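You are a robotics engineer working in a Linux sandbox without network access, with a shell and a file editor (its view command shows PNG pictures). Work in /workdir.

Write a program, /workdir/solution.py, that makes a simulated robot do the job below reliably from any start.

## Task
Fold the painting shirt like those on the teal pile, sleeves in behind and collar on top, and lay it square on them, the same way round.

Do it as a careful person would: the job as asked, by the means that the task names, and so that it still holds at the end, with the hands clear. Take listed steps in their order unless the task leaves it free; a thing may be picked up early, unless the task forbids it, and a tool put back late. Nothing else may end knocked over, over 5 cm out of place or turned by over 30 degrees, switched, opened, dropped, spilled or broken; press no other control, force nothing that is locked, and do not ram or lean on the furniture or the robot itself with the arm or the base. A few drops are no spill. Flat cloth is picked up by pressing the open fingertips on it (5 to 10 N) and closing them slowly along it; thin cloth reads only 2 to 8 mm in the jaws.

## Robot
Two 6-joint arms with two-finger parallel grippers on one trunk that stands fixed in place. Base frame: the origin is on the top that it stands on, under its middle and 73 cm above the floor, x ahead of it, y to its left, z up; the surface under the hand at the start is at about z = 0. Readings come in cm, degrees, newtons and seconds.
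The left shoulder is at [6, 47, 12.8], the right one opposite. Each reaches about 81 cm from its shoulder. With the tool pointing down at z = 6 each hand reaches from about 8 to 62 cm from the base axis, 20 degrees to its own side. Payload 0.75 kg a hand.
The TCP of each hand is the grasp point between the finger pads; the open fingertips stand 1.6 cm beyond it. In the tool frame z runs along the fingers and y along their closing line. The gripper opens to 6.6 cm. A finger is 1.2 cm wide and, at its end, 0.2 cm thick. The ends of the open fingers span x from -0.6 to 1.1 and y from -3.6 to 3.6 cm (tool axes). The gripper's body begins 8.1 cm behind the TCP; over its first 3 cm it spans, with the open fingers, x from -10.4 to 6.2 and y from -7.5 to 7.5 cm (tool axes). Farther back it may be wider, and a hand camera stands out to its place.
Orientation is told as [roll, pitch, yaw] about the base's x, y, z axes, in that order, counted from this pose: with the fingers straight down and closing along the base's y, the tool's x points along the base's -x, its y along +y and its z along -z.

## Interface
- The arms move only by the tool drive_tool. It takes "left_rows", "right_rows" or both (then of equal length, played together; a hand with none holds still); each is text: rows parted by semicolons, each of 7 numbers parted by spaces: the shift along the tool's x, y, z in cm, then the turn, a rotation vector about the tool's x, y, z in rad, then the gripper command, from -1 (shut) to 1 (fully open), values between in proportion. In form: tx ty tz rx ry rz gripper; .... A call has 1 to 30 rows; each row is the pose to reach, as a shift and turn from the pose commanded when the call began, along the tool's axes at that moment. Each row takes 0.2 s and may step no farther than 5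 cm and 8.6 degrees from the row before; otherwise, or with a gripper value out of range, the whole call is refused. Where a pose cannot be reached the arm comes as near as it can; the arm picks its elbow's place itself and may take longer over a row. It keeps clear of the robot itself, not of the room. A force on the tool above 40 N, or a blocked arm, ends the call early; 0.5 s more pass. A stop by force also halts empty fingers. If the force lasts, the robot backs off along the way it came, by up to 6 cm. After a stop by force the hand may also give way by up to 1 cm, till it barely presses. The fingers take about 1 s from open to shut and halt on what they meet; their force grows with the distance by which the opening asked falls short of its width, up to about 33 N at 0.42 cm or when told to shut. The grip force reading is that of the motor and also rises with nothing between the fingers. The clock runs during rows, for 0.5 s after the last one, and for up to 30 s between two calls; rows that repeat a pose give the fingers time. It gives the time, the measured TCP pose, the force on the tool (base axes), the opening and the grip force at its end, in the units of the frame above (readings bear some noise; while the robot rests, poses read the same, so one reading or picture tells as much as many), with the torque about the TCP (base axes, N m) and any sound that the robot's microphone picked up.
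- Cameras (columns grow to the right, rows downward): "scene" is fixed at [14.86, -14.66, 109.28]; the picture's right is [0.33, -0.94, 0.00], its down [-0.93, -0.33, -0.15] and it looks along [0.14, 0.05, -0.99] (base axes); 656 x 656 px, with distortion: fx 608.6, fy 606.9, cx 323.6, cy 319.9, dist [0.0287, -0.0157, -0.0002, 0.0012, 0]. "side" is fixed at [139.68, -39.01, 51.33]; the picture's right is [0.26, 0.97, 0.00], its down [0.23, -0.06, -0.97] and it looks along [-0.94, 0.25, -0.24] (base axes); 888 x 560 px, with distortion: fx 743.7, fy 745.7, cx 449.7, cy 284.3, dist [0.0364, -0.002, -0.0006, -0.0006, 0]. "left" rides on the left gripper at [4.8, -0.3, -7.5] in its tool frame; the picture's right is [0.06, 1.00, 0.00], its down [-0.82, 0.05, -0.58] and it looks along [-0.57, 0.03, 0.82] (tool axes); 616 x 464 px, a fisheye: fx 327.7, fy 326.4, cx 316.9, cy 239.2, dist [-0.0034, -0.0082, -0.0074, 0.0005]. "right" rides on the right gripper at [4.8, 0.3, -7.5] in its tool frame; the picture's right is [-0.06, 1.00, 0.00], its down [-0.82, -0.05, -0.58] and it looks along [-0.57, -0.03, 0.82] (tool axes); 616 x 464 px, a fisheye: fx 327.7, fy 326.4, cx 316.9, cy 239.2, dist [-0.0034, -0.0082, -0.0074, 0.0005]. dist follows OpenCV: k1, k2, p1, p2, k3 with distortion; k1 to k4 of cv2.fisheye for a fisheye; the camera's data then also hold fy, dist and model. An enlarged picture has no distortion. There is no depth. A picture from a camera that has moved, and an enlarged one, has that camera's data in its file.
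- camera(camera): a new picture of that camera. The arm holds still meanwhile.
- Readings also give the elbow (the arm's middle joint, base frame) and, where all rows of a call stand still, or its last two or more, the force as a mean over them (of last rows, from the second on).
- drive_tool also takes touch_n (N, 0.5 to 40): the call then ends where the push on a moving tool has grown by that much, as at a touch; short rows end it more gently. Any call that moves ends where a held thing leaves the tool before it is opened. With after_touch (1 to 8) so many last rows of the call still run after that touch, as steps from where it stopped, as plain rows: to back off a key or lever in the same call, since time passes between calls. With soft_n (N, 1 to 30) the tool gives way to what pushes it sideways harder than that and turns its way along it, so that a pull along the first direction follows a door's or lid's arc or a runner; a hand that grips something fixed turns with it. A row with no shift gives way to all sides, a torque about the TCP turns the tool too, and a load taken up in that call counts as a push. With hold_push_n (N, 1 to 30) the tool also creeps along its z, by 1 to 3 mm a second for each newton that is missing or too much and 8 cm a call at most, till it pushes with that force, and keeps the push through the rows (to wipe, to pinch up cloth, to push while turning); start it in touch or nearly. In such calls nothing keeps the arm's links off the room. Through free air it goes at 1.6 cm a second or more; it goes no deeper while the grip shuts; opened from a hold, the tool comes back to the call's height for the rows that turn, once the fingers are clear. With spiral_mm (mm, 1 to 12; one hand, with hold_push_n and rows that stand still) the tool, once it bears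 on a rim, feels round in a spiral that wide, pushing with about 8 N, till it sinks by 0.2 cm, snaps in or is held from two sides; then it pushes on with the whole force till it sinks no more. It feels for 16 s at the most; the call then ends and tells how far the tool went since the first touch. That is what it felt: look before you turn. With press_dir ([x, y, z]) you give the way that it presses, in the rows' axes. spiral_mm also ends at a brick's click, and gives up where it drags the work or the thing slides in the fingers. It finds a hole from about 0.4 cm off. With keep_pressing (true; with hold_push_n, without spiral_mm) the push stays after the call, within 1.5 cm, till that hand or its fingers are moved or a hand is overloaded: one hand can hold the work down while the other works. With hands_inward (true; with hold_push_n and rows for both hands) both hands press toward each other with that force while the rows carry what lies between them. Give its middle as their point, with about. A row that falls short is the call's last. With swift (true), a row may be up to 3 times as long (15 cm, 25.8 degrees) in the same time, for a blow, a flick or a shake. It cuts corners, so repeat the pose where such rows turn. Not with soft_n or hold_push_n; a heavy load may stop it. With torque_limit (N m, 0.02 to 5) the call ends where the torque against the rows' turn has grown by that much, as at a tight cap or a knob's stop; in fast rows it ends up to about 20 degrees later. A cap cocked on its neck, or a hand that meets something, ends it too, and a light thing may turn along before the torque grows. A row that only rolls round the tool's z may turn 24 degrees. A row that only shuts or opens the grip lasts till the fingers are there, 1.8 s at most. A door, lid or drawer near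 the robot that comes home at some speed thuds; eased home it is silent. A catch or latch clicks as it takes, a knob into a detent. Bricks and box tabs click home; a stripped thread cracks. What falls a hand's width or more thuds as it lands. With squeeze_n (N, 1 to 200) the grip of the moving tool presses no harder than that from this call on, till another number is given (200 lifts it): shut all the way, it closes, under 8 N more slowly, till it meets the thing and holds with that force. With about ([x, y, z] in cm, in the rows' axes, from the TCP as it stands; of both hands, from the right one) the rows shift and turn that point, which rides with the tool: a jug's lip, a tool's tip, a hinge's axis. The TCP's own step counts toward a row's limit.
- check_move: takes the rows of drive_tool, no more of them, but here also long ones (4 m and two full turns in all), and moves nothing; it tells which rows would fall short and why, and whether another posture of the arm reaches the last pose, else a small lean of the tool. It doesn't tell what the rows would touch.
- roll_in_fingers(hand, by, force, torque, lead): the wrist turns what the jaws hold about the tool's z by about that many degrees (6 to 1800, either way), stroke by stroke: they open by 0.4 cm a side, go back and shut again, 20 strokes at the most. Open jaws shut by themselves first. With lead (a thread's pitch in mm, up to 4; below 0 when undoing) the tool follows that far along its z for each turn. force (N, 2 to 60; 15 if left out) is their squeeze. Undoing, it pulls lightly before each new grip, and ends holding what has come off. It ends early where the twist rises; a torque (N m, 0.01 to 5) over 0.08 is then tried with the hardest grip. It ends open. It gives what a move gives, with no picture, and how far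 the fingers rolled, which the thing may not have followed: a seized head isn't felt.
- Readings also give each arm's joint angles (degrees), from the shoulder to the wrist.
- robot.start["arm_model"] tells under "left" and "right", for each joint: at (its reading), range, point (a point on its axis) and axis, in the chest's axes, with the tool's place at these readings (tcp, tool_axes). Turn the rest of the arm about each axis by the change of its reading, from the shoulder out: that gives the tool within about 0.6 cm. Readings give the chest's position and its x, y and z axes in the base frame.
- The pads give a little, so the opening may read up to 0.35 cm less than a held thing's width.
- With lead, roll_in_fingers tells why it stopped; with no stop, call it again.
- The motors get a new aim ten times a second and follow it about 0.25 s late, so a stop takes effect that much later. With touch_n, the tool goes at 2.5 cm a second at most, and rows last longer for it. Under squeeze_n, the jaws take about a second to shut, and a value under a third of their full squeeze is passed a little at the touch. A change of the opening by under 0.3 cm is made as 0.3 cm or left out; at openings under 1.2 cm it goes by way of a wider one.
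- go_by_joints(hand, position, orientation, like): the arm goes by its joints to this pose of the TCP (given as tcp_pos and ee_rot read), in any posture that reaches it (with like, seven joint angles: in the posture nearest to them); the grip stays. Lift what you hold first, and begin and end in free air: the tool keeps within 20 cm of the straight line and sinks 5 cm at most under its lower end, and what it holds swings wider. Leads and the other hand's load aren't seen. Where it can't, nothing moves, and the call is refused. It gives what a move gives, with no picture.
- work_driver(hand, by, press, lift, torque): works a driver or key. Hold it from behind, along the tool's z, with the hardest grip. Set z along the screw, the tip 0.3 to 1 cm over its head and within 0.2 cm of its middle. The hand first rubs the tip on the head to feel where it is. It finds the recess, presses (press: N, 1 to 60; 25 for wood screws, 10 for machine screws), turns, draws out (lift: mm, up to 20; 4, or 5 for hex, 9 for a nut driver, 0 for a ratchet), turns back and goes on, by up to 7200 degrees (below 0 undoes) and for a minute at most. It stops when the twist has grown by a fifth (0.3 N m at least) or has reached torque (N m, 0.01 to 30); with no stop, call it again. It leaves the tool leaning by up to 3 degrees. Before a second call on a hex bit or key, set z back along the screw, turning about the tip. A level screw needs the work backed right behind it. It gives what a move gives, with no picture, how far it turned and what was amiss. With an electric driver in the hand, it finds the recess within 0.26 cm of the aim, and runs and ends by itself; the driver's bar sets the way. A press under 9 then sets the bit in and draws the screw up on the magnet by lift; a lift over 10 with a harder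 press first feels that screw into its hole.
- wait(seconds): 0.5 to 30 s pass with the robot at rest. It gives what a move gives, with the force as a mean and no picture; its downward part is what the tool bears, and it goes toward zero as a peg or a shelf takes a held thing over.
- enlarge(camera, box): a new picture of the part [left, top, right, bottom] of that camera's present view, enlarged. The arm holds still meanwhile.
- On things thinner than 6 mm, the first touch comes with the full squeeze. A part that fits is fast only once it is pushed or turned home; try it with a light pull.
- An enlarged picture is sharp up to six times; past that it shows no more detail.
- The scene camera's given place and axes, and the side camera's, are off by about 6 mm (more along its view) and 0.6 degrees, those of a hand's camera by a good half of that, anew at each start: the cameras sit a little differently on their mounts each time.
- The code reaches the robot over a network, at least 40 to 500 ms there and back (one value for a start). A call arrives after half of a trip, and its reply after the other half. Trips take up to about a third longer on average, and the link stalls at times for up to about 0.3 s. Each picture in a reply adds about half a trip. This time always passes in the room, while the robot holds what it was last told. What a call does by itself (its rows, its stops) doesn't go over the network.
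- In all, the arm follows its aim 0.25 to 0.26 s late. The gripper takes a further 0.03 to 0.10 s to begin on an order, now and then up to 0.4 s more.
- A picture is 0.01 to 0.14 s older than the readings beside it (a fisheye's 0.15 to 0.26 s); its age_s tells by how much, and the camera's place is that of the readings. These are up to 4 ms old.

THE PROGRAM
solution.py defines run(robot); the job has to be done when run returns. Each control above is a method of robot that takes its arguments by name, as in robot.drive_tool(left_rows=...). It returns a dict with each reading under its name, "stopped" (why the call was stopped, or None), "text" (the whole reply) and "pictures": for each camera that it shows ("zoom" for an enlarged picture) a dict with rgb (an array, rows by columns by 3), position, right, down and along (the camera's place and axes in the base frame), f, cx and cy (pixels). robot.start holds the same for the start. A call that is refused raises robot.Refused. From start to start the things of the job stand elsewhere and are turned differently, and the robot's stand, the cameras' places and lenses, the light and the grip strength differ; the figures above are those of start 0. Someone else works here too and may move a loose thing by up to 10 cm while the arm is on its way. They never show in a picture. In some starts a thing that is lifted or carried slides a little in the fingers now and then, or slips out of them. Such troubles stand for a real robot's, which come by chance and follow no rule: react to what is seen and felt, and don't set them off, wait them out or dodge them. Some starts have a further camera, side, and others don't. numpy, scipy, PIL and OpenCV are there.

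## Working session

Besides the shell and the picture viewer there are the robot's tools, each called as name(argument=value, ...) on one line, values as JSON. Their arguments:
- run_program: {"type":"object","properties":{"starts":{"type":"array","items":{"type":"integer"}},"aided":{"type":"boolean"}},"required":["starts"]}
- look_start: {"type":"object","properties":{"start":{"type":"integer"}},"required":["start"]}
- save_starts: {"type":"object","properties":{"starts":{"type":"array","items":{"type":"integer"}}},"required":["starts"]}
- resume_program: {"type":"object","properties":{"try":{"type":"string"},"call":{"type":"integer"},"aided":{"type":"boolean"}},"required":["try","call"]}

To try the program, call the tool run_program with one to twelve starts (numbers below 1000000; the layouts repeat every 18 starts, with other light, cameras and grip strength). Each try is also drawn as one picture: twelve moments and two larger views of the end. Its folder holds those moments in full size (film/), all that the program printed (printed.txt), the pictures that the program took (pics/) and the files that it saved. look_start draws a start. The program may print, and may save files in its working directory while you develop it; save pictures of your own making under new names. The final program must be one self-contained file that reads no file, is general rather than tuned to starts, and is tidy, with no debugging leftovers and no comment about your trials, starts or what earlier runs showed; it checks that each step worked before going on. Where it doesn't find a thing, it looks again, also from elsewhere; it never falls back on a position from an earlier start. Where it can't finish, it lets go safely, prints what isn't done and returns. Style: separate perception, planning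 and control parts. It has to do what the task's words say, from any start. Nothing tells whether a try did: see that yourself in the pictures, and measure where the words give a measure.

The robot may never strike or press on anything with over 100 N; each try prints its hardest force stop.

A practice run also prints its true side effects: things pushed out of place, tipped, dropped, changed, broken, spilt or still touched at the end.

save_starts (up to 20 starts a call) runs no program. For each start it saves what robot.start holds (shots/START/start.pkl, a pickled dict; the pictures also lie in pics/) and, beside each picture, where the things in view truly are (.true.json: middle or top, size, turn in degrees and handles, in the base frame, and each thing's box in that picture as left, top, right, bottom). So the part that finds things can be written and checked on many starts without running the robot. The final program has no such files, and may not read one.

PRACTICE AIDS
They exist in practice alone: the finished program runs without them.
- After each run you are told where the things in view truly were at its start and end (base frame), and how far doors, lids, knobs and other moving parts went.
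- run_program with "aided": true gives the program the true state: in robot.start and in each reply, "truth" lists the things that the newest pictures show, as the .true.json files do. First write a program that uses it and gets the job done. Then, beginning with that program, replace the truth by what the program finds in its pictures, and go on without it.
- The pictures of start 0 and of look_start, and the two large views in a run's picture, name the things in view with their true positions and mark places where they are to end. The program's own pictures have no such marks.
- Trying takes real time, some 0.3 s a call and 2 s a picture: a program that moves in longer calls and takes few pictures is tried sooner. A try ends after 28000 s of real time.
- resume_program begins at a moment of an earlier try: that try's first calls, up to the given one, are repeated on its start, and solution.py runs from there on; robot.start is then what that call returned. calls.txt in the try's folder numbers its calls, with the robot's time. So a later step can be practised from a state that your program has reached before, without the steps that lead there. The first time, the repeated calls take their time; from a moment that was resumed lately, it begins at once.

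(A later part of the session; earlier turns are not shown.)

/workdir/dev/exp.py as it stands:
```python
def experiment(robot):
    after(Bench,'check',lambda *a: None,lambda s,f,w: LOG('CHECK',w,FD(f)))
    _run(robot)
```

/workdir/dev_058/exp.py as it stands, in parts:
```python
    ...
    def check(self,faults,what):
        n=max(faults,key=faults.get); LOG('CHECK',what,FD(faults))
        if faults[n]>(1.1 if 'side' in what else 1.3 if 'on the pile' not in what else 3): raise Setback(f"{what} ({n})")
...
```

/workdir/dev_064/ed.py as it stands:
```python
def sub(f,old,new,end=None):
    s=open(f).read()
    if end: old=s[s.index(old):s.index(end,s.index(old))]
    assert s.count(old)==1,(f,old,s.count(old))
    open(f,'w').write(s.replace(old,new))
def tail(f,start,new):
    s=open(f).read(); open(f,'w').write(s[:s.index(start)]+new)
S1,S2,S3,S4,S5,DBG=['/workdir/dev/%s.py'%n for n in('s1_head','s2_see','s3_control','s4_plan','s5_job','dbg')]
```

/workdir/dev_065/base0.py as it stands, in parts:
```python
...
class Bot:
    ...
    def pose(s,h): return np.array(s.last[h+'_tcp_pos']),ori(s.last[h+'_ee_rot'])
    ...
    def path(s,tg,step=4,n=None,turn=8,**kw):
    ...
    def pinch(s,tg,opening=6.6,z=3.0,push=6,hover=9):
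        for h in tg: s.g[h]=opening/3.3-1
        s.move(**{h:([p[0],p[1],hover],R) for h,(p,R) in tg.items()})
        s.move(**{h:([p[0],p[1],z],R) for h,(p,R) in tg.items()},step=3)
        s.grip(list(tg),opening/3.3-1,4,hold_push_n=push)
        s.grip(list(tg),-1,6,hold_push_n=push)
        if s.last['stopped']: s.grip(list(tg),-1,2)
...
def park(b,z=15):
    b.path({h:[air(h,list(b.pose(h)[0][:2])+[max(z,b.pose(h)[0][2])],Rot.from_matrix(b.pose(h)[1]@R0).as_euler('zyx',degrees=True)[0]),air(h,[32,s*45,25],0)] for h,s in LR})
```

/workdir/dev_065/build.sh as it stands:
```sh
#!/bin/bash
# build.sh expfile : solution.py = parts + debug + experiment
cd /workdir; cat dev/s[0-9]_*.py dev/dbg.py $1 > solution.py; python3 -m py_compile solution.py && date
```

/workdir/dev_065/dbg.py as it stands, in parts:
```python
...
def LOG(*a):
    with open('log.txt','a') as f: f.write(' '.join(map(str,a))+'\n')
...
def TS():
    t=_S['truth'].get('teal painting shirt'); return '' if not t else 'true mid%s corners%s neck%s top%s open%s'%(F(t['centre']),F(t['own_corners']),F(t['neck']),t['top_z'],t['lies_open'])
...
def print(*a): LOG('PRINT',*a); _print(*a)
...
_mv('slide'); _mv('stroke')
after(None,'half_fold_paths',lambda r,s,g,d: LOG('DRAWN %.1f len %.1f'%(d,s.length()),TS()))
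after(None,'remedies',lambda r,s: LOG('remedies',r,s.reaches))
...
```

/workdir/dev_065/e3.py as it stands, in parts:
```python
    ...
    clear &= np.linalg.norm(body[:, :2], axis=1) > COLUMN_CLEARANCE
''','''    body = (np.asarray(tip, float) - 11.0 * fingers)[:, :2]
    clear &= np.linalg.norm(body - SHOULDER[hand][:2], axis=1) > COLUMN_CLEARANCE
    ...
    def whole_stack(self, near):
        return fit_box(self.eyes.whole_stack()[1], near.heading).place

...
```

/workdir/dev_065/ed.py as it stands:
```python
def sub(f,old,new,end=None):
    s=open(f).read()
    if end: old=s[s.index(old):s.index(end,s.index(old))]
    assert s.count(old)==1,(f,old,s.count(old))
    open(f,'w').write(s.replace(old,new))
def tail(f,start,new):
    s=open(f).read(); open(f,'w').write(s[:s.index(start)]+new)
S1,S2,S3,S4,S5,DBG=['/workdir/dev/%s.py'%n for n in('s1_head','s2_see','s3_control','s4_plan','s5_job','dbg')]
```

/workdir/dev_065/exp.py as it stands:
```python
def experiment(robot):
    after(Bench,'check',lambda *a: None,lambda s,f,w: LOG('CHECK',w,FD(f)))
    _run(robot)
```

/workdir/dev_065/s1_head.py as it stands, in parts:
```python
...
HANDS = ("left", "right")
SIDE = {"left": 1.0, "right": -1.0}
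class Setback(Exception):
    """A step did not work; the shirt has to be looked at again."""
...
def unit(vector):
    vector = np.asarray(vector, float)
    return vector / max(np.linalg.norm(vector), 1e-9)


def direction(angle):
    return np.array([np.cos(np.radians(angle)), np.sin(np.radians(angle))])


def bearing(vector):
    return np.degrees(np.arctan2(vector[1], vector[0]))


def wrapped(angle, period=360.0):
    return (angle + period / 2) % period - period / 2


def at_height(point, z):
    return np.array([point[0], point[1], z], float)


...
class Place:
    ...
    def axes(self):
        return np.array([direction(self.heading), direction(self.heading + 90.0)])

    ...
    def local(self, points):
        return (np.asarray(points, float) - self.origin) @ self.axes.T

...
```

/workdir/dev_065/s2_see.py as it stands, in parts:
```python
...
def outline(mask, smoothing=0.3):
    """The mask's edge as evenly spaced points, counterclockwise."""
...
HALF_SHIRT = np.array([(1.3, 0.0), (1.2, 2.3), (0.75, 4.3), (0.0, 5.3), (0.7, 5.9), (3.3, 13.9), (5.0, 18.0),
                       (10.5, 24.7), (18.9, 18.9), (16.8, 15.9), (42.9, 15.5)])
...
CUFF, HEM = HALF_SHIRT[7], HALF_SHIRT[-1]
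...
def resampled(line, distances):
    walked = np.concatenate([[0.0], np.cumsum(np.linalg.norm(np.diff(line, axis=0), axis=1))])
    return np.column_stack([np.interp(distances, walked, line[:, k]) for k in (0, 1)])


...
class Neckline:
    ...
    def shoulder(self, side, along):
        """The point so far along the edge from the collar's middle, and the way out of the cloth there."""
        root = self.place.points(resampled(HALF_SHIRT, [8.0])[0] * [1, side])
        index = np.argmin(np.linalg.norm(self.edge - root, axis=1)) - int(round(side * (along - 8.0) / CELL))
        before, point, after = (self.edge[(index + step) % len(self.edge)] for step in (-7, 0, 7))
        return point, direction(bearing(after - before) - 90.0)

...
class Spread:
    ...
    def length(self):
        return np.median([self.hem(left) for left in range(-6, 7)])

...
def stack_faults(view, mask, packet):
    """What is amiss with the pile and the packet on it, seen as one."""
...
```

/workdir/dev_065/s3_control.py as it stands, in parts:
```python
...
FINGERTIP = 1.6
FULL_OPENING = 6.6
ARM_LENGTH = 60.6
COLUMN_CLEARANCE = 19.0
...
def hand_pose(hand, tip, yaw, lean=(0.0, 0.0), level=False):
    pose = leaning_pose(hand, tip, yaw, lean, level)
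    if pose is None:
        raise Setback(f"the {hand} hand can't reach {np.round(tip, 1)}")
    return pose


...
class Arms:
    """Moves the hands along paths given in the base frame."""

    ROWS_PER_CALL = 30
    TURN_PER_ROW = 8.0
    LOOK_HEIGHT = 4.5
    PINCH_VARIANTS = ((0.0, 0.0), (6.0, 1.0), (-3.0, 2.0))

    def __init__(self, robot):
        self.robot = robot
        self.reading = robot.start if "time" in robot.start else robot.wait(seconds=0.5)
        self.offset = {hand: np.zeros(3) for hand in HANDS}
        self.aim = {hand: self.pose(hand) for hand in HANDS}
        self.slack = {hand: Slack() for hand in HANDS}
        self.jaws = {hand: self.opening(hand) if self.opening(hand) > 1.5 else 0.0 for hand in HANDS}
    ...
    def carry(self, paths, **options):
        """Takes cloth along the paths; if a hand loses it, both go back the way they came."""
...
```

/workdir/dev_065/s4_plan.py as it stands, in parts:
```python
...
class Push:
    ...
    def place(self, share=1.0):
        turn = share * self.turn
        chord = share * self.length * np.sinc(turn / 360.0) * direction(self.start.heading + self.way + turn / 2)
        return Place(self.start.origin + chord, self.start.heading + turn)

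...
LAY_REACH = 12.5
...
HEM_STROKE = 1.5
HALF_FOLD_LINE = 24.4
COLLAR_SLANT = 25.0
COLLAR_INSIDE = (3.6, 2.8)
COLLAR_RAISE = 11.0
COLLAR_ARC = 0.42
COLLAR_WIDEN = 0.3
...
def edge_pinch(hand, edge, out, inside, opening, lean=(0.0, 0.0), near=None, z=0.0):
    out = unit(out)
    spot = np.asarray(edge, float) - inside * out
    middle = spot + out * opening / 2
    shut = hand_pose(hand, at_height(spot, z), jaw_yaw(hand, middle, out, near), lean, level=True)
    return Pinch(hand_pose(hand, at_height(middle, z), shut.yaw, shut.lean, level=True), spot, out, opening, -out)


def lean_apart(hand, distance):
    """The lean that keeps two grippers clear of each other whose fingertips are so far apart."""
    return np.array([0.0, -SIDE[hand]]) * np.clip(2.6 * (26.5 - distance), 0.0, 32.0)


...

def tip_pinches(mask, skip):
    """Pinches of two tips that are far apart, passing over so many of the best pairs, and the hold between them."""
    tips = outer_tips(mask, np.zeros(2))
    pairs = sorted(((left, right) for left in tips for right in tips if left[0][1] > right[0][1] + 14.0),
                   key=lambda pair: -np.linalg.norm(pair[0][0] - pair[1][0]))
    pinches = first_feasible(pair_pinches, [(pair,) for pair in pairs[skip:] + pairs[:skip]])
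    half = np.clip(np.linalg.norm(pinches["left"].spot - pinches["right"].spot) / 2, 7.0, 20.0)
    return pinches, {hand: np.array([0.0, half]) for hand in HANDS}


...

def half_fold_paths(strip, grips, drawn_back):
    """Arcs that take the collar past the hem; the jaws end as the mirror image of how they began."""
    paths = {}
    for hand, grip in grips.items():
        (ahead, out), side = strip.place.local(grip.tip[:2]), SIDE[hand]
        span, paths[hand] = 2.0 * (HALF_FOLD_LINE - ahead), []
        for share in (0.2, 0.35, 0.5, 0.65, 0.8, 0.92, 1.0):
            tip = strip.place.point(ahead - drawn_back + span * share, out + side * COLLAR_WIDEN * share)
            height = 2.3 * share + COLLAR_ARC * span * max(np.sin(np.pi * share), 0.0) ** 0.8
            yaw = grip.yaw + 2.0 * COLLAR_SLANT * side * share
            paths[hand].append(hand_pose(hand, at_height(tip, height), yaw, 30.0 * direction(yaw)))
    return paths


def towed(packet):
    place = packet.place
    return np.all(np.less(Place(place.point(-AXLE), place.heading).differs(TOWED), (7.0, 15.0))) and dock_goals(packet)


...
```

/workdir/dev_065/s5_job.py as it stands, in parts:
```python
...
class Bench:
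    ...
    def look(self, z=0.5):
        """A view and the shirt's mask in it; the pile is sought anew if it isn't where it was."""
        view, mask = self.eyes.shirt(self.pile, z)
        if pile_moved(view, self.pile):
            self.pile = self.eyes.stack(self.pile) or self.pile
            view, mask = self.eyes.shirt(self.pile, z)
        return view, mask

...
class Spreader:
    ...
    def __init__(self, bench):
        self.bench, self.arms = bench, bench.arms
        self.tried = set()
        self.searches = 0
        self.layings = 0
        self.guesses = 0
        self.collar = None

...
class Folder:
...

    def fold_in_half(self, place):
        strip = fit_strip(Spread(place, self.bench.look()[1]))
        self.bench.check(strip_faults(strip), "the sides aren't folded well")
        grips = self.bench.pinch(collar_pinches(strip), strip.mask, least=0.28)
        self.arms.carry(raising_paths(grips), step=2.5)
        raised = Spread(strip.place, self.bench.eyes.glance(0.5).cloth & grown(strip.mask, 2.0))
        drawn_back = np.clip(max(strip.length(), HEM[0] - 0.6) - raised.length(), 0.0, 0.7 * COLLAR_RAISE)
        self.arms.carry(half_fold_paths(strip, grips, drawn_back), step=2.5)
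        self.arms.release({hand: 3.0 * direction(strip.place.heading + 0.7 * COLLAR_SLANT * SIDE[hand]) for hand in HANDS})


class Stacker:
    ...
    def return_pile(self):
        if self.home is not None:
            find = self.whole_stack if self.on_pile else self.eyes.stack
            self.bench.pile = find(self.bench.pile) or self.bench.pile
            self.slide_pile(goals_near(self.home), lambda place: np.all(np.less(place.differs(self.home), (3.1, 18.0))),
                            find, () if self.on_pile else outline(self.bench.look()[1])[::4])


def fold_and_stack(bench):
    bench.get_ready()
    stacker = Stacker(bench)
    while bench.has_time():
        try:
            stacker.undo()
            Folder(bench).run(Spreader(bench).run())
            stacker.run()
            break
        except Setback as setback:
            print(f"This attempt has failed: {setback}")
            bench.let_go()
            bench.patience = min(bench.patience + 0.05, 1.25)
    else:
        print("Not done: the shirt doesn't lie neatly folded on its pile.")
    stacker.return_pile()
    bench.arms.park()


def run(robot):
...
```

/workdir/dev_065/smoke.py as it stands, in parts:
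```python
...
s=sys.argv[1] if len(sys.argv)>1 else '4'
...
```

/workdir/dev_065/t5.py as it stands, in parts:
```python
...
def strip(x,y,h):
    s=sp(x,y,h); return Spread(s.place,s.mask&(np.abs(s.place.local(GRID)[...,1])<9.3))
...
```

```bash
cd /workdir && cat > /tmp/e.py <<'E'
import sys; sys.path.insert(0,'/workdir/dev')
from ed import *
sub(S4,"HALF_FOLD_LINE = 24.4\n","HALF_FOLD_SPAN = 39.6\nPAST_THE_HEM = 1.2\n")
sub(S4,"COLLAR_RAISE = 11.0","COLLAR_RAISE = 14.5")
sub(S4,"def half_fold_paths(strip, grips, drawn_back):",'''def half_fold_paths(strip, grips, hem):
    """Arcs that take the collar past the hem; the jaws end as the mirror image of how they began."""
    paths = {}
    for hand, grip in grips.items():
        out, side, paths[hand] = strip.place.local(grip.tip[:2])[1], SIDE[hand], []
        for share in (0.2, 0.35, 0.5, 0.65, 0.8, 0.92, 1.0):
            tip = strip.place.point(hem + PAST_THE_HEM - HALF_FOLD_SPAN * (1.0 - share), out + side * COLLAR_WIDEN * share)
            height = 2.3 * share + COLLAR_ARC * HALF_FOLD_SPAN * max(np.sin(np.pi * share), 0.0) ** 0.8
            yaw = grip.yaw + 2.0 * COLLAR_SLANT * side * share
            paths[hand].append(hand_pose(hand, at_height(tip, max(height, COLLAR_RAISE * (share < 0.5))), yaw,
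                                         30.0 * direction(yaw)))
    return paths


''',end="def towed(")
sub(S5,"""        drawn_back = np.clip(max(strip.length(), HEM[0] - 0.6) - raised.length(), 0.0, 0.7 * COLLAR_RAISE)
        self.arms.carry(half_fold_paths(strip, grips, drawn_back), step=2.5)
""","""        hem = np.clip(raised.length(), HEM[0] - 0.7 * COLLAR_RAISE, HEM[0])
        self.arms.carry(half_fold_paths(strip, grips, hem), step=2.5)
""")
sub(S5,"""        self.bench, self.arms = bench, bench.arms

    def run(self, place):""","""        self.bench, self.arms = bench, bench.arms
        self.collar_tries = 0

    def run(self, place):""")
sub(S5,"""    def fold_in_half(self, place):
""","""    def fold_in_half(self, place):
        \"\"\"Takes the collar over to the hem, by two layers of cloth or, in the last try, by what the jaws get.\"\"\"
        self.collar_tries += 1
""")
sub(S5,"strip.mask, least=0.28)","strip.mask, least=0.28 if self.collar_tries < 3 else 0.14)")
sub(S3,"PINCH_VARIANTS = ((0.0, 0.0), (6.0, 1.0), (-3.0, 2.0))","PINCH_VARIANTS = ((0.0, 0.0), (6.0, 1.0), (-3.0, 2.0), (12.0, 0.5), (-9.0, 0.5))")
sub(S4,"def lean_apart(hand, distance):",'''def lean_apart(hand, distance, across=(0.0, 1.0)):
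    """The lean that keeps two grippers clear of each other; the left one's fingertips are so far across from the right's."""
    return -SIDE[hand] * unit(across) * np.clip(2.6 * (26.5 - distance), 0.0, 32.0)


def pair_pinches(edges):
    """A pinch for each hand at the two edges (point, way out), the left hand's first."""
    across = edges[0][0] - edges[1][0]
    pinches = {hand: edge_pinch(hand, point, out, 2.7, 4.6, lean_apart(hand, np.linalg.norm(across) - 2.0, unit(across).round()),
                                near=-75.0 * SIDE[hand]) for hand, (point, out) in zip(HANDS, edges)}
    left, right = (pinch.pose.tip - GRIPPER_BODY * pinch.pose.axes[:, 2] for pinch in pinches.values())
    if np.linalg.norm(left - right) < 14.5:
        raise Setback("the hands would be in each other's way")
    return pinches


def shoulder_pinches(neckline, reaches):
    """A pinch for each hand on the shoulders, so far along them, and where on the open shirt's edge that is."""
    reaches, upward = {side: min(along, LAY_REACH) for side, along in reaches.items()}, neckline.place.heading + 180.0
    sides = sorted(reaches, key=lambda side: -neckline.shoulder(side, reaches[side])[0][1])
    edges = [(point, direction(upward + np.clip(wrapped(bearing(out) - upward), -45.0, 45.0)))
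             for point, out in (neckline.shoulder(side, reaches[side]) for side in sides)]
    return (pair_pinches(edges),
            {hand: resampled(HALF_SHIRT, [reaches[side]])[0] - [4.6, 0.5] for hand, side in zip(HANDS, sides)})


''',end="def tip_pinches(")
sub(S3,"FULL_OPENING = 6.6\n","GRIPPER_BODY = 11.0\nFULL_OPENING = 6.6\n")
sub(S3,"- 11.0 * fingers)","- GRIPPER_BODY * fingers)")
sub(DBG,"lambda r,s,g,d: LOG('DRAWN %.1f len %.1f'%(d,s.length()),TS())","lambda r,s,g,d: LOG('DRAWN %.1f len %.1f'%(max(s.length(),42.3)-d,s.length()),TS())")
E
python3 /tmp/e.py && cat dev/smoke.py dev/t8.py | head -70; grep -h "PACKET" -B3 runs/065_start8[0-4]/log.txt | grep -v drive | tail -30 | cut -c1-260
```

```text
"""smoke.py [start]: runs solution.py against a kinematic mock that always shows the start pictures"""
import sys,os,pickle,runpy,numpy as np,copy
from scipy.spatial.transform import Rotation as R
s=sys.argv[1] if len(sys.argv)>1 else '4'
os.makedirs('/tmp/smoke',exist_ok=True); os.chdir('/tmp/smoke'); os.system('rm -f /tmp/smoke/*')
D=np.diag([-1.,1,-1])
class Robot:
    class Refused(Exception): pass
    def __init__(s,st): s.start=st; s.st=copy.copy(st); s.n=0
    def _r(s):
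        s.n+=1
        if s.n>int(os.environ.get('N',45)): raise KeyboardInterrupt
        s.st['time']=s.st.get('time',0)+1; s.st['stopped']=None; s.st['text']=''; return copy.copy(s.st)
    def camera(s,camera): return {'pictures':{camera:s.start['pictures'][camera]}}
    def wait(s,seconds): return s._r()
    def go_by_joints(s,hand,position,orientation,like=None):
        s.st[hand+'_tcp_pos']=np.array(position); s.st[hand+'_ee_rot']=np.array(orientation); return s._r()
    def drive_tool(s,**k):
        for h in('left','right'):
            if h+'_rows' in k:
                r=np.array([[float(v) for v in row.split()] for row in k[h+'_rows'].split(';')]); A=R.from_euler('xyz',s.st[h+'_ee_rot'],degrees=True).as_matrix()@D
                d=np.diff(np.vstack([np.zeros(7),r]),axis=0); assert np.linalg.norm(d[:,:3],axis=1).max()<=5 and len(r)<=30 and np.abs(r[:,6]).max()<=1
                s.st[h+'_tcp_pos']=s.st[h+'_tcp_pos']+A@r[-1,:3]; s.st[h+'_ee_rot']=R.from_matrix(A@R.from_rotvec(r[-1,3:6]).as_matrix()@D).as_euler('xyz',degrees=True); s.st[h+'_opening']=max((r[-1,6]+1)*3.3,0.35)
        return s._r()
runpy.run_path('/workdir/solution.py')['run'](Robot(pickle.load(open(f'/workdir/shots/{s}/start.pkl','rb'))))
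if os.path.exists('log.txt'): os.system("grep -v 'drive #' log.txt | cut -c1-150 | tail -%s"%os.environ.get('T',8))
"""runs the later stages against the mock robot with made-up views"""
import sys,os; sys.argv=['x','4']; os.environ['N']='4000'
src=open('/workdir/dev/smoke.py').read(); exec(src[:src.index("runpy.run_path")])
g={}; exec(open('/workdir/solution.py').read(),g); globals().update({k:v for k,v in g.items() if k not in('R','D','s')})
robot=Spy(Robot(pickle.load(open('/workdir/shots/4/start.pkl','rb')))); b=Bench(robot); b.get_ready()
def view(mask,flowers=()):
    pet=np.zeros(mask.shape)
    for f in flowers:
        L=f.local(GRID); r=np.hypot(L[...,0],L[...,1]); pet+=(r<4.8)*np.cos(4*np.arctan2(L[...,1],L[...,0]))
    return TopView(mask,np.ones_like(mask),pet,np.zeros(mask.shape))
def show(*seq):
    it=iter(seq); st={}
    def nxt(*a):
        st['v']=next(it,st.get('v')); return st['v'],st['v'].cloth
    b.look=nxt; b.eyes.whole_stack=nxt; b.eyes.shirt=nxt; b.eyes.glance=lambda z: st['v']
def P(x,y,h): return Place(np.array([x,y],float),h)
def whole(p,folded=()):
    m=polygon_mask(p.points(WHOLE_SHIRT))
    for s in folded: m&=s*p.local(GRID)[...,1]<9.3
    return view(m)
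def packet(p): return view(polygon_mask(p.points(PILE_HALF*[[1,1],[1,-1],[-1,-1],[-1,1]])),[Place(p.point(6.1),p.heading)])
def T(name,f):
    try: print(name,f())
    except Setback as e: print(name,'SETBACK',e)
show(whole(P(6,0,0))); sp=Spreader(b); T('spread',sp.run); sv=survey(*b.look(),True,None,1.0)
T('repos',lambda:sp.reposition(sv)); T('turn',lambda:sp.turn_round(sv)); T('lay',lambda:sp.improve(sv))
sv.reaches[1]=8; sv.faults['collar']=2
for i in range(4): T('smooth',lambda:sp.smooth(sv))
for i in range(3): T('seek',lambda:sp.seek_collar(sv.mask))
sv.spread=None; T('repos',lambda:sp.reposition(sv))
f=Folder(b); show(whole(P(6,0,0)),whole(P(5.8,-9,0))); T('side',lambda:f.fold_side(P(6,0,0),'left',()))
show(whole(P(5.8,-3,0),(1,)),whole(P(5.8,9,0),(1,))); T('side',lambda:f.fold_side(P(6,0,0),'right',(1,)))
show(whole(P(5.8,1,2),(1,-1))); T('half',lambda:f.fold_in_half(P(5.8,1,2)))
k=Stacker(b); pk=P(14.5,-13,28); show(packet(P(38,2,180)),packet(pk)); r=k.turn_packet(); print('towed')
b.eyes.stack=lambda near=None: near; T('dock',lambda:k.dock_pile(*r)); print(b.pile)
show(packet(pk),packet(b.pile)); T('climb',k.lay_on_pile); k.whole_stack=lambda near: near; T('undo',k.undo); print(b.pile,k.home)
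for pk in (P(14.5,-13,28),P(17,-16,40),P(13,-11,15),P(24,-20,-60),P(30,-5,100)):
    show(packet(pk)); sv=survey(*b.look(),False,None,1.0); T('towback',lambda:sp.improve(sv)); print(b.arms.aim['right'].tip.round(1),b.arms.aim['right'].yaw)
    g=tow_pinch(sv.packet).pose; path,_=tow_path(sv.packet,g,course_back(sv.packet.place)); print([ (int(np.linalg.norm(p.lean)),int(wrapped(p.yaw-bearing(outward('right',p.tip))))) for p in path[::3]])
look #157 area 400 true mid[16.4,-12.9,1.3] corners[[11.7,-20.3,0.9],[7.3,-14.8,0.8],[15.6,-15.5,0.9],[13.3,-11.5,1.9]] neck[7.1,-19.7,0.2] top3.5 open0.28
box [16.1,-13.6,34.3] [22.2,18.8] out 0.5 ['[32.7,42.5,-27.0]', '[33.6,43.0,-25.0]']
PACKET [16.1,-13.6,34.3] [22.2,18.8] flower [4.9,0.5] length 0.00 width 0.06 sticking out 0.33 hollow 0.52 fold 0.01 off the middle 0.26 ridges 0.38 creased flower 0.63
--
== lay_on_pile #179 t367 real 1732
look #180 area 401 true mid[16.4,-12.9,1.3] corners[[11.7,-20.3,0.9],[7.3,-14.8,0.8],[15.6,-15.5,0.9],[13.3,-11.5,1.9]] neck[7.1,-19.7,0.2] top3.5 open0.28
box [16.1,-13.6,34.2] [22.2,18.8] out 0.5 ['[36.8,3.5,33.0]', '[37.8,3.6,33.0]']
PACKET [16.1,-13.6,34.2] [22.2,18.8] flower [4.9,0.5] length 0.00 width 0.06 sticking out 0.31 hollow 0.54 fold 0.01 off the middle 0.27 ridges 0.36 creased flower 0.63
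--
look #206 area 431 true mid[37.9,4.0,5.4] corners[[32.6,-3.5,5.1],[28.0,2.6,5.1],[36.6,1.3,4.8],[34.8,5.3,5.8]] neck[28.8,-2.5,4.3] top8.0 open0.29
ONPILE [0.1,0.2,-4.0] REL mid[0.2,0.3] hem[[-8.3,-3.1],[-8.8,4.6]] cuffs[[-2.3,-1.2],[-1.7,3.1]] neck[-11.0,-0.2] top8.0 CORN[[10.0,-9.5],[9.7,9.8],[-9.2,9.5],[-9.8,-8.5]] ['[36.8,3.5,33.0]', '[37.9,3.6,33.0]']
box [38.1,3.4,32.7] [22.0,19.1] out 0.2 ['[36.8,3.5,33.0]', '[37.9,3.6,33.0]']
PACKET [38.1,3.4,32.7] [22.1,19.1] flower [5.3,0.4] length 0.06 width 0.07 sticking out 0.14 hollow 0.43 fold 0.22 off the middle 0.22 ridges 0.08 creased flower 0.63
--
laid REL mid[0.2,0.3] hem[[-8.3,-3.1],[-8.8,4.6]] cuffs[[-2.3,-1.2],[-1.7,3.1]] neck[-11.0,-0.2] top8.0 CORN[[10.0,-9.5],[9.7,9.8],[-9.2,9.5],[-9.8,-8.5]]
look #212 area 431 true mid[37.9,4.0,5.4] corners[[32.6,-3.5,5.1],[28.0,2.6,5.1],[36.6,1.3,4.8],[34.8,5.3,5.8]] neck[28.8,-2.5,4.3] top8.0 open0.29
box [38.1,3.4,32.7] [22.0,19.1] out 0.2 ['[36.8,3.5,33.0]', '[37.9,3.6,33.0]']
PACKET [38.1,3.4,32.7] [22.1,19.1] flower [5.3,0.5] length 0.06 width 0.07 sticking out 0.12 hollow 0.43 fold 0.22 off the middle 0.23 ridges 0.14 creased flower 0.63
--
look #222 area 431 true mid[33.7,16.1,5.4] corners[[26.0,11.1,5.1],[24.0,18.5,5.1],[31.6,14.1,4.8],[31.3,18.5,5.8]] neck[22.8,13.4,4.3] top8.0 open0.29
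box [33.5,16.1,10.3] [22.0,19.3] out 0.3 ['[32.1,14.7,11.0]', '[33.6,15.6,11.0]']
PACKET [33.5,16.1,10.3] [22.1,19.3] flower [5.3,0.3] length 0.05 width 0.17 sticking out 0.21 hollow 0.47 fold 0.20 off the middle 0.15 ridges 0.09 creased flower 0.61
--
look #232 area 432 true mid[32.5,20.5,5.4] corners[[24.9,15.3,5.1],[22.7,22.7,5.1],[30.4,18.5,4.8],[30.0,22.9,5.8]] neck[21.7,17.6,4.3] top8.0 open0.29
box [32.3,20.5,11.6] [22.0,19.2] out 0.4 ['[30.9,19.1,13.0]', '[32.4,20.0,12.0]']
PACKET [32.3,20.5,11.6] [22.1,19.2] flower [5.3,0.3] length 0.06 width 0.13 sticking out 0.24 hollow 0.46 fold 0.21 off the middle 0.14 ridges 0.09 creased flower 0.62
--
look #242 area 451 true mid[33.5,43.0,5.4] corners[[24.3,42.7,5.1],[26.3,50.1,5.1],[30.6,42.5,4.8],[32.6,46.4,5.8]] neck[22.7,46.4,4.3] top8.0 open0.28
box [33.2,44.0,-18.2] [21.9,18.8] out 0.7 ['[31.9,42.9,-20.0]', '[33.0,42.6,-20.0]']
PACKET [33.2,44.0,-18.2] [21.9,18.8] flower [5.3,-0.3] length 0.11 width 0.04 sticking out 0.48 hollow 0.46 fold 0.25 off the middle 0.15 ridges 0.01 creased flower 0.59
```

```bash
cd /workdir && for d in runs/065_start*; do echo -n "${d: -2} "; grep PACKET $d/log.txt | tail -1 | cut -c1-220; done; dev/build.sh dev/exp.py && N=150 python3 dev/smoke.py | tail -4; python3 dev/t8.py | cut -c1-160
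```

```text
79 PACKET [32.5,35.8,-2.2] [22.0,18.8] flower [6.5,0.0] length 0.07 width 0.06 sticking out 0.55 hollow 0.52 fold 0.76 off the middle 0.01 ridges 0.25 creased flower 0.63
80 PACKET [37.7,40.7,5.7] [22.2,19.5] flower [5.9,-0.5] length 0.00 width 0.23 sticking out 0.27 hollow 0.57 fold 0.46 off the middle 0.27 ridges 0.06 creased flower 0.64
81 PACKET [37.3,52.1,-21.2] [21.8,17.7] flower [4.6,-0.8] length 0.17 width 0.50 sticking out 0.66 hollow 0.43 fold 0.05 off the middle 0.38 ridges 0.11 creased flower 0.78
82 PACKET [13.4,-12.2,18.2] [22.8,19.4] flower [5.2,1.0] length 0.27 width 0.21 sticking out 0.44 hollow 0.75 fold 0.01 off the middle 0.51 ridges 0.29 creased flower 0.65
83 PACKET [33.6,37.8,6.5] [21.2,18.4] flower [5.4,0.5] length 0.40 width 0.19 sticking out 0.21 hollow 0.31 fold 0.43 off the middle 0.26 ridges 0.15 creased flower 0.68
84 PACKET [33.2,44.0,-18.2] [21.9,18.8] flower [5.3,-0.3] length 0.11 width 0.04 sticking out 0.48 hollow 0.46 fold 0.25 off the middle 0.15 ridges 0.01 creased flower 0.59
85 86 PACKET [35.1,38.0,15.0] [21.1,17.7] flower [7.2,-0.7] length 0.46 width 0.51 sticking out 0.15 hollow 0.29 fold 1.30 off the middle 0.33 ridges 0.06 creased flower 0.76
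87 PACKET [33.3,39.4,-19.0] [21.6,18.2] flower [4.7,-0.5] length 0.26 width 0.30 sticking out 0.28 hollow 0.38 fold 0.05 off the middle 0.24 ridges 0.00 creased flower 0.64
88 PACKET [33.0,39.3,5.4] [21.6,18.1] flower [5.7,-0.5] length 0.25 width 0.31 sticking out 0.28 hollow 0.43 fold 0.50 off the middle 0.23 ridges 0.00 creased flower 0.65
89 PACKET [34.8,46.6,0.4] [22.0,19.0] flower [5.2,-0.3] length 0.10 width 0.02 sticking out 0.60 hollow 0.54 fold 0.18 off the middle 0.13 ridges 0.01 creased flower 0.75
90 PACKET [33.0,47.1,16.1] [21.4,18.9] flower [4.6,-1.6] length 0.35 width 0.02 sticking out 0.32 hollow 0.56 fold 0.04 off the middle 0.82 ridges 0.06 creased flower 0.70
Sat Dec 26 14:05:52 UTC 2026

PRINT EXC KeyboardInterrupt()
END #182 real 4
EXC KeyboardInterrupt()
spread Place(origin=array([5.93205337, 0.01247734]), heading=np.float64(-0.014017618239421381))
repos None
turn None
lay None
smooth True
smooth True
smooth True
smooth False
seek None
seek None
seek None
repos None
side Place(origin=array([ 5.8626576 , -7.21526395]), heading=np.float64(-2.5745443311144243))
side Place(origin=array([6.80663704, 1.37356539]), heading=4.0)
half None
towed
dock None
Place(origin=array([40.05915519,  2.74056301]), heading=np.float64(28.029650270869173))
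climb None
undo SETBACK there is no way to slide the pile
Place(origin=array([40.05915519,  2.74056301]), heading=np.float64(28.029650270869173)) Place(origin=array([30.6961899 , 37.96205157]), heading=np.float64(-1.09
towback None
[15.3 -0.7 10.8] -84.41349359462768
[(0, 53), (27, 66), (14, 43), (0, 18), (0, -11), (0, -47), (0, -90), (0, -133), (4, -163)]
towback None
[15.4 -0.7 10.8] -84.50197229440707
[(0, 67), (30, 74), (19, 51), (1, 27), (0, 0), (0, -33), (0, -74), (0, -119), (2, -158)]
towback None
[15.5 -0.7 10.8] -84.53934572165991
[(0, 39), (24, 60), (9, 37), (0, 12), (0, -16), (0, -52), (0, -94), (0, -135), (3, -163)]
towback None
[15.1 -0.6 10.8] -80.87124642208477
[(0, -5), (0, -28), (4, -77), (8, -132), (0, -138), (3, -163)]
towback None
[15.2 -0.5 10.8] -84.2133456744479
[(5, 122), (10, 109), (29, 109), (17, 130), (1, -163), (5, -163)]
```

```bash
cd /workdir && cat > /tmp/e.py <<'E'
import sys; sys.path.insert(0,'/workdir/dev')
from ed import *
sub(S5,"""                            find, () if self.on_pile else outline(self.bench.look()[1])[::4])
""","""                            find, () if self.on_pile else outline(self.bench.look()[1])[::4])

    def finish(self):
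        \"\"\"Puts the pile back and makes sure that the shirt has stayed on it as it was laid.\"\"\"
        self.return_pile()
        self.arms.park()
        if self.on_pile is None:
            raise Setback("the shirt isn't on its pile")
        self.bench.check(stack_faults(*self.eyes.whole_stack(), self.on_pile), "the shirt doesn't lie neatly on the pile")
""")
sub(S5,"""    else:
        print("Not done: the shirt doesn't lie neatly folded on its pile.")
    stacker.return_pile()
    bench.arms.park()
""","""    stacker.finish()
""")
E
python3 /tmp/e.py && dev/build.sh dev/exp.py && N=150 python3 dev/smoke.py | tail -3; python3 dev/t8.py | cut -c1-100 | head -22 | tail -8; cp -r dev dev_066
```

```text
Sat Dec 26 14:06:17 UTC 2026
PRINT EXC KeyboardInterrupt()
END #182 real 3
EXC KeyboardInterrupt()
half None
towed
dock None
Place(origin=array([40.05915519,  2.74056301]), heading=np.float64(28.029650270869173))
climb None
undo SETBACK there is no way to slide the pile
Place(origin=array([40.05915519,  2.74056301]), heading=np.float64(28.029650270869173)) Place(origin
towback None
```

run_program(starts=[91,92,93,94,95,96,97,98,99,100,101,102], aided=true)

```text
start 91: the program ran to its end; ended at 436 s after 258 calls; force stops 0; side effects: none; picture: runs/066_start91/film.png
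truly, at the start (base frame, cm): teal painting shirt middle [30.0, 26.1, 3.2], its own corners (two of the hem, then the upper outer ends) [[22.1, 25.6, 0.1], [29.3, 26.5, 0.1], [35.0, 16.3, 0.1], [24.4, 33.8, 0.1]], the middle of its top edge [38.4, 23.9, 0.5], 20% lying open; folded teal shirt middle [30.8, 48.1, 3.1], turned 82.0 degrees; folded teal shirt middle [29.8, 48.5, 1.0], turned 79.0 degrees
truly, at the end (base frame, cm): teal painting shirt middle [32.7, 48.9, 5.4], its own corners (two of the hem, then the upper outer ends) [[22.9, 42.3, 6.0], [22.6, 55.4, 4.7], [30.2, 51.8, 5.6], [32.8, 50.3, 6.6]], the middle of its top edge [23.0, 47.9, 4.8], 28% lying open; folded teal shirt middle [32.8, 46.6, 3.1], turned 92.0 degrees; folded teal shirt middle [31.5, 45.9, 1.0], turned 87.0 degrees

start 92: the program ran to its end; ended at 540 s after 247 calls; force stops 0; side effects: none; picture: runs/066_start92/film.png
truly, at the start (base frame, cm): teal painting shirt middle [16.0, 6.2, 3.2], its own corners (two of the hem, then the upper outer ends) [[8.3, 4.5, 0.1], [15.3, 6.4, 0.1], [22.5, -2.8, 0.1], [9.4, 12.9, 0.1]], the middle of its top edge [24.7, 5.3, 0.5], 20% lying open; folded teal shirt middle [31.0, 43.1, 3.1], turned 78.0 degrees; folded teal shirt middle [30.0, 43.3, 1.0], turned 75.0 degrees
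truly, at the end (base frame, cm): teal painting shirt middle [32.8, 42.2, 5.4], its own corners (two of the hem, then the upper outer ends) [[23.7, 40.6, 4.8], [25.4, 48.7, 5.5], [31.3, 42.9, 4.6], [30.9, 37.2, 5.2]], the middle of its top edge [21.7, 45.2, 4.4], 29% lying open; folded teal shirt middle [32.1, 42.6, 3.1], turned 78.0 degrees; folded teal shirt middle [30.7, 43.1, 1.0], turned 78.0 degrees

start 93: the program ran to its end; ended at 585 s after 290 calls; force stops 0; side effects: none; picture: runs/066_start93/film.png
truly, at the start (base frame, cm): teal painting shirt middle [25.5, 18.0, 3.2], its own corners (two of the hem, then the upper outer ends) [[17.6, 19.1, 0.1], [24.9, 18.4, 0.1], [28.4, 7.3, 0.1], [21.6, 26.6, 0.1]], the middle of its top edge [33.2, 14.1, 0.5], 21% lying open; folded teal shirt middle [39.3, 34.9, 3.1], turned 84.0 degrees; folded teal shirt middle [38.3, 35.2, 1.0], turned 81.0 degrees
truly, at the end (base frame, cm): teal painting shirt middle [39.3, 34.8, 5.5], its own corners (two of the hem, then the upper outer ends) [[31.0, 35.3, 5.0], [32.5, 40.0, 5.3], [36.8, 40.9, 5.1], [40.3, 31.7, 5.8]], the middle of its top edge [28.0, 34.3, 4.3], 28% lying open; folded teal shirt middle [38.7, 34.8, 3.1], turned 81.0 degrees; folded teal shirt middle [37.7, 35.0, 1.0], turned 82.0 degrees
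Drawing anew: the jaws took too little cloth

start 94: the program ran to its end; ended at 403 s after 232 calls; force stops 0; side effects: none; picture: runs/066_start94/film.png
truly, at the start (base frame, cm): teal painting shirt middle [21.5, 17.4, 3.2], its own corners (two of the hem, then the upper outer ends) [[13.6, 17.7, 0.1], [20.9, 17.8, 0.1], [25.4, 7.1, 0.1], [16.8, 25.6, 0.1]], the middle of its top edge [29.6, 14.3, 0.5], 20% lying open; folded teal shirt middle [31.0, 38.4, 3.1], turned 88.0 degrees; folded teal shirt middle [30.0, 38.3, 1.0], turned 85.0 degrees
truly, at the end (base frame, cm): teal painting shirt middle [32.3, 37.3, 5.4], its own corners (two of the hem, then the upper outer ends) [[23.1, 36.1, 5.1], [24.6, 45.2, 5.0], [27.7, 41.8, 4.8], [30.7, 39.1, 5.4]], the middle of its top edge [21.6, 37.6, 4.4], 28% lying open; folded teal shirt middle [32.5, 37.3, 3.1], turned 88.0 degrees; folded teal shirt middle [31.5, 37.2, 1.0], turned 88.0 degrees

start 95: the program ran to its end; ended at 818 s after 512 calls; force stops 0; side effects: none; picture: runs/066_start95/film.png
truly, at the start (base frame, cm): teal painting shirt middle [32.0, 9.0, 3.2], its own corners (two of the hem, then the upper outer ends) [[24.1, 8.9, 0.1], [31.4, 9.4, 0.1], [36.6, -1.0, 0.1], [26.8, 16.9, 0.1]], the middle of its top edge [40.3, 6.4, 0.5], 20% lying open; folded teal shirt middle [28.5, 34.7, 3.1], turned 80.0 degrees; folded teal shirt middle [27.5, 34.9, 1.0], turned 77.0 degrees
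truly, at the end (base frame, cm): teal painting shirt middle [29.5, 35.6, 5.3], its own corners (two of the hem, then the upper outer ends) [[20.5, 33.6, 5.1], [21.9, 42.6, 5.4], [27.6, 38.4, 4.6], [25.1, 38.4, 5.0]], the middle of its top edge [17.7, 36.8, 4.1], 30% lying open; folded teal shirt middle [29.4, 35.4, 3.1], turned 80.0 degrees; folded teal shirt middle [28.4, 36.0, 1.0], turned 78.0 degrees; scented lotus leaflet middle [9.3, 84.7, 8.3], turned 90.0 degrees
Spreading anew: stopped in row 3 (right hand): the held thing left the tool; the commanded pose is now the measured one
This attempt has failed: the first side isn't folded well (askew)
Spreading anew: stopped in row 24 (right hand): the held thing left the tool; the commanded pose is now the measured one

start 96: the program ran to its end; ended at 452 s after 257 calls; force stops 0; side effects: none; picture: runs/066_start96/film.png
truly, at the start (base frame, cm): teal painting shirt middle [27.3, 27.1, 3.2], its own corners (two of the hem, then the upper outer ends) [[19.9, 29.9, 0.1], [26.9, 27.7, 0.1], [27.9, 16.1, 0.1], [25.4, 36.4, 0.1]], the middle of its top edge [34.1, 21.7, 0.5], 20% lying open; folded teal shirt middle [41.0, 52.1, 3.1], turned 99.0 degrees; folded teal shirt middle [39.9, 51.0, 1.0], turned 96.0 degrees
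truly, at the end (base frame, cm): teal painting shirt middle [40.5, 52.0, 5.3], its own corners (two of the hem, then the upper outer ends) [[32.2, 43.5, 5.5], [31.4, 56.7, 5.5], [36.7, 51.7, 4.7], [40.1, 53.2, 5.6]], the middle of its top edge [30.0, 48.4, 4.3], 31% lying open; folded teal shirt middle [40.3, 52.0, 3.1], turned 101.0 degrees; folded teal shirt middle [39.2, 50.9, 1.0], turned 99.0 degrees

start 97: the program ran to its end; ended at 406 s after 241 calls; force stops 0; side effects: none; picture: runs/066_start97/film.png
truly, at the start (base frame, cm): teal painting shirt middle [34.7, 10.2, 3.2], its own corners (two of the hem, then the upper outer ends) [[27.2, 13.0, 0.1], [34.2, 10.8, 0.1], [35.2, -0.8, 0.1], [32.8, 19.5, 0.1]], the middle of its top edge [41.4, 4.8, 0.5], 20% lying open; folded teal shirt middle [32.5, 35.8, 3.1], turned 82.0 degrees; folded teal shirt middle [31.5, 36.2, 1.0], turned 79.0 degrees
truly, at the end (base frame, cm): teal painting shirt middle [32.5, 35.2, 5.5], its own corners (two of the hem, then the upper outer ends) [[24.1, 30.0, 5.5], [23.5, 38.7, 4.9], [36.3, 36.1, 4.7], [28.8, 32.3, 5.7]], the middle of its top edge [20.9, 36.0, 4.3], 27% lying open; folded teal shirt middle [32.1, 35.4, 3.1], turned 81.0 degrees; folded teal shirt middle [30.8, 35.9, 1.0], turned 82.0 degrees

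start 98: the program ran to its end; ended at 388 s after 227 calls; force stops 0; side effects: none; picture: runs/066_start98/film.png
truly, at the start (base frame, cm): teal painting shirt middle [22.6, 19.9, 3.2], its own corners (two of the hem, then the upper outer ends) [[14.7, 19.4, 0.1], [21.9, 20.3, 0.1], [27.7, 10.2, 0.1], [17.0, 27.5, 0.1]], the middle of its top edge [31.0, 17.8, 0.5], 20% lying open; folded teal shirt middle [38.3, 40.7, 3.1], turned 94.0 degrees; folded teal shirt middle [37.1, 40.1, 1.0], turned 91.0 degrees
truly, at the end (base frame, cm): teal painting shirt middle [39.0, 39.2, 5.4], its own corners (two of the hem, then the upper outer ends) [[30.2, 34.5, 4.9], [28.7, 41.2, 5.2], [36.9, 42.2, 5.7], [40.8, 34.3, 5.9]], the middle of its top edge [27.8, 38.7, 4.4], 28% lying open; folded teal shirt middle [38.9, 39.3, 3.1], turned 99.0 degrees; folded teal shirt middle [38.1, 38.2, 1.0], turned 100.0 degrees

start 99: the program ran to its end; ended at 429 s after 242 calls; force stops 0; side effects: none; picture: runs/066_start99/film.png
truly, at the start (base frame, cm): teal painting shirt middle [27.6, 25.2, 3.2], its own corners (two of the hem, then the upper outer ends) [[19.8, 23.6, 0.1], [26.8, 25.4, 0.1], [33.9, 16.1, 0.1], [21.0, 32.0, 0.1]], the middle of its top edge [36.2, 24.1, 0.5], 20% lying open; folded teal shirt middle [38.9, 50.9, 3.1], turned 66.0 degrees; folded teal shirt middle [38.0, 50.5, 1.0], turned 63.0 degrees
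truly, at the end (base frame, cm): teal painting shirt middle [38.8, 49.7, 5.4], its own corners (two of the hem, then the upper outer ends) [[30.1, 49.3, 5.3], [31.0, 55.3, 5.1], [36.3, 50.4, 4.6], [38.9, 49.1, 4.7]], the middle of its top edge [27.9, 51.6, 4.4], 28% lying open; folded teal shirt middle [38.2, 50.4, 3.1], turned 75.0 degrees; folded teal shirt middle [37.1, 50.6, 1.0], turned 74.0 degrees

start 100: the program ran to its end; ended at 467 s after 287 calls; force stops 0; side effects: none; picture: runs/066_start100/film.png
truly, at the start (base frame, cm): teal painting shirt middle [19.6, 10.9, 3.2], its own corners (two of the hem, then the upper outer ends) [[12.2, 13.8, 0.1], [19.1, 11.5, 0.1], [19.9, -0.1, 0.1], [17.8, 20.2, 0.1]], the middle of its top edge [26.2, 5.4, 0.5], 21% lying open; folded teal shirt middle [32.5, 46.0, 3.1], turned 92.0 degrees; folded teal shirt middle [31.5, 45.6, 1.0], turned 89.0 degrees
truly, at the end (base frame, cm): teal painting shirt middle [31.7, 45.8, 5.5], its own corners (two of the hem, then the upper outer ends) [[23.7, 39.3, 5.2], [23.0, 47.9, 5.2], [31.1, 53.3, 5.4], [29.5, 41.4, 5.7]], the middle of its top edge [20.5, 45.9, 4.3], 28% lying open; folded teal shirt middle [31.6, 45.2, 3.1], turned 93.0 degrees; folded teal shirt middle [30.1, 44.7, 1.0], turned 93.0 degrees
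Once more: stopped in row 1 (left hand): the held thing left the tool; the commanded pose is now the measured one

start 101: the program ran to its end; ended at 473 s after 271 calls; force stops 0; side effects: none; picture: runs/066_start101/film.png
truly, at the start (base frame, cm): teal painting shirt middle [23.2, 17.7, 3.2], its own corners (two of the hem, then the upper outer ends) [[15.4, 19.3, 0.1], [22.7, 18.2, 0.1], [25.5, 6.9, 0.1], [19.8, 26.6, 0.1]], the middle of its top edge [30.8, 13.4, 0.5], 20% lying open; folded teal shirt middle [32.1, 39.4, 3.1], turned 110.0 degrees; folded teal shirt middle [31.2, 38.5, 1.0], turned 107.0 degrees
truly, at the end (base frame, cm): teal painting shirt middle [33.0, 37.1, 5.4], its own corners (two of the hem, then the upper outer ends) [[25.7, 29.8, 5.4], [24.5, 34.6, 5.0], [30.5, 38.5, 5.0], [29.5, 38.3, 6.3]], the middle of its top edge [22.6, 33.3, 4.3], 27% lying open; folded teal shirt middle [33.0, 36.4, 3.1], turned 116.0 degrees; folded teal shirt middle [32.0, 36.1, 1.0], turned 115.0 degrees

start 102: the program ran to its end; ended at 379 s after 228 calls; force stops 0; side effects: none; picture: runs/066_start102/film.png
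truly, at the start (base frame, cm): teal painting shirt middle [28.2, 23.0, 3.2], its own corners (two of the hem, then the upper outer ends) [[20.3, 23.6, 0.1], [27.6, 23.4, 0.1], [31.7, 12.5, 0.1], [23.9, 31.4, 0.1]], the middle of its top edge [36.2, 19.6, 0.5], 21% lying open; folded teal shirt middle [33.6, 43.0, 3.1], turned 65.0 degrees; folded teal shirt middle [32.7, 42.5, 1.0], turned 63.0 degrees
truly, at the end (base frame, cm): teal painting shirt middle [33.7, 41.5, 5.3], its own corners (two of the hem, then the upper outer ends) [[25.8, 37.9, 5.2], [27.0, 47.1, 5.0], [31.2, 43.4, 5.4], [28.3, 33.9, 5.1]], the middle of its top edge [22.2, 44.8, 4.3], 31% lying open; folded teal shirt middle [32.9, 42.0, 3.1], turned 80.0 degrees; folded teal shirt middle [31.5, 42.4, 1.0], turned 77.0 degrees
```

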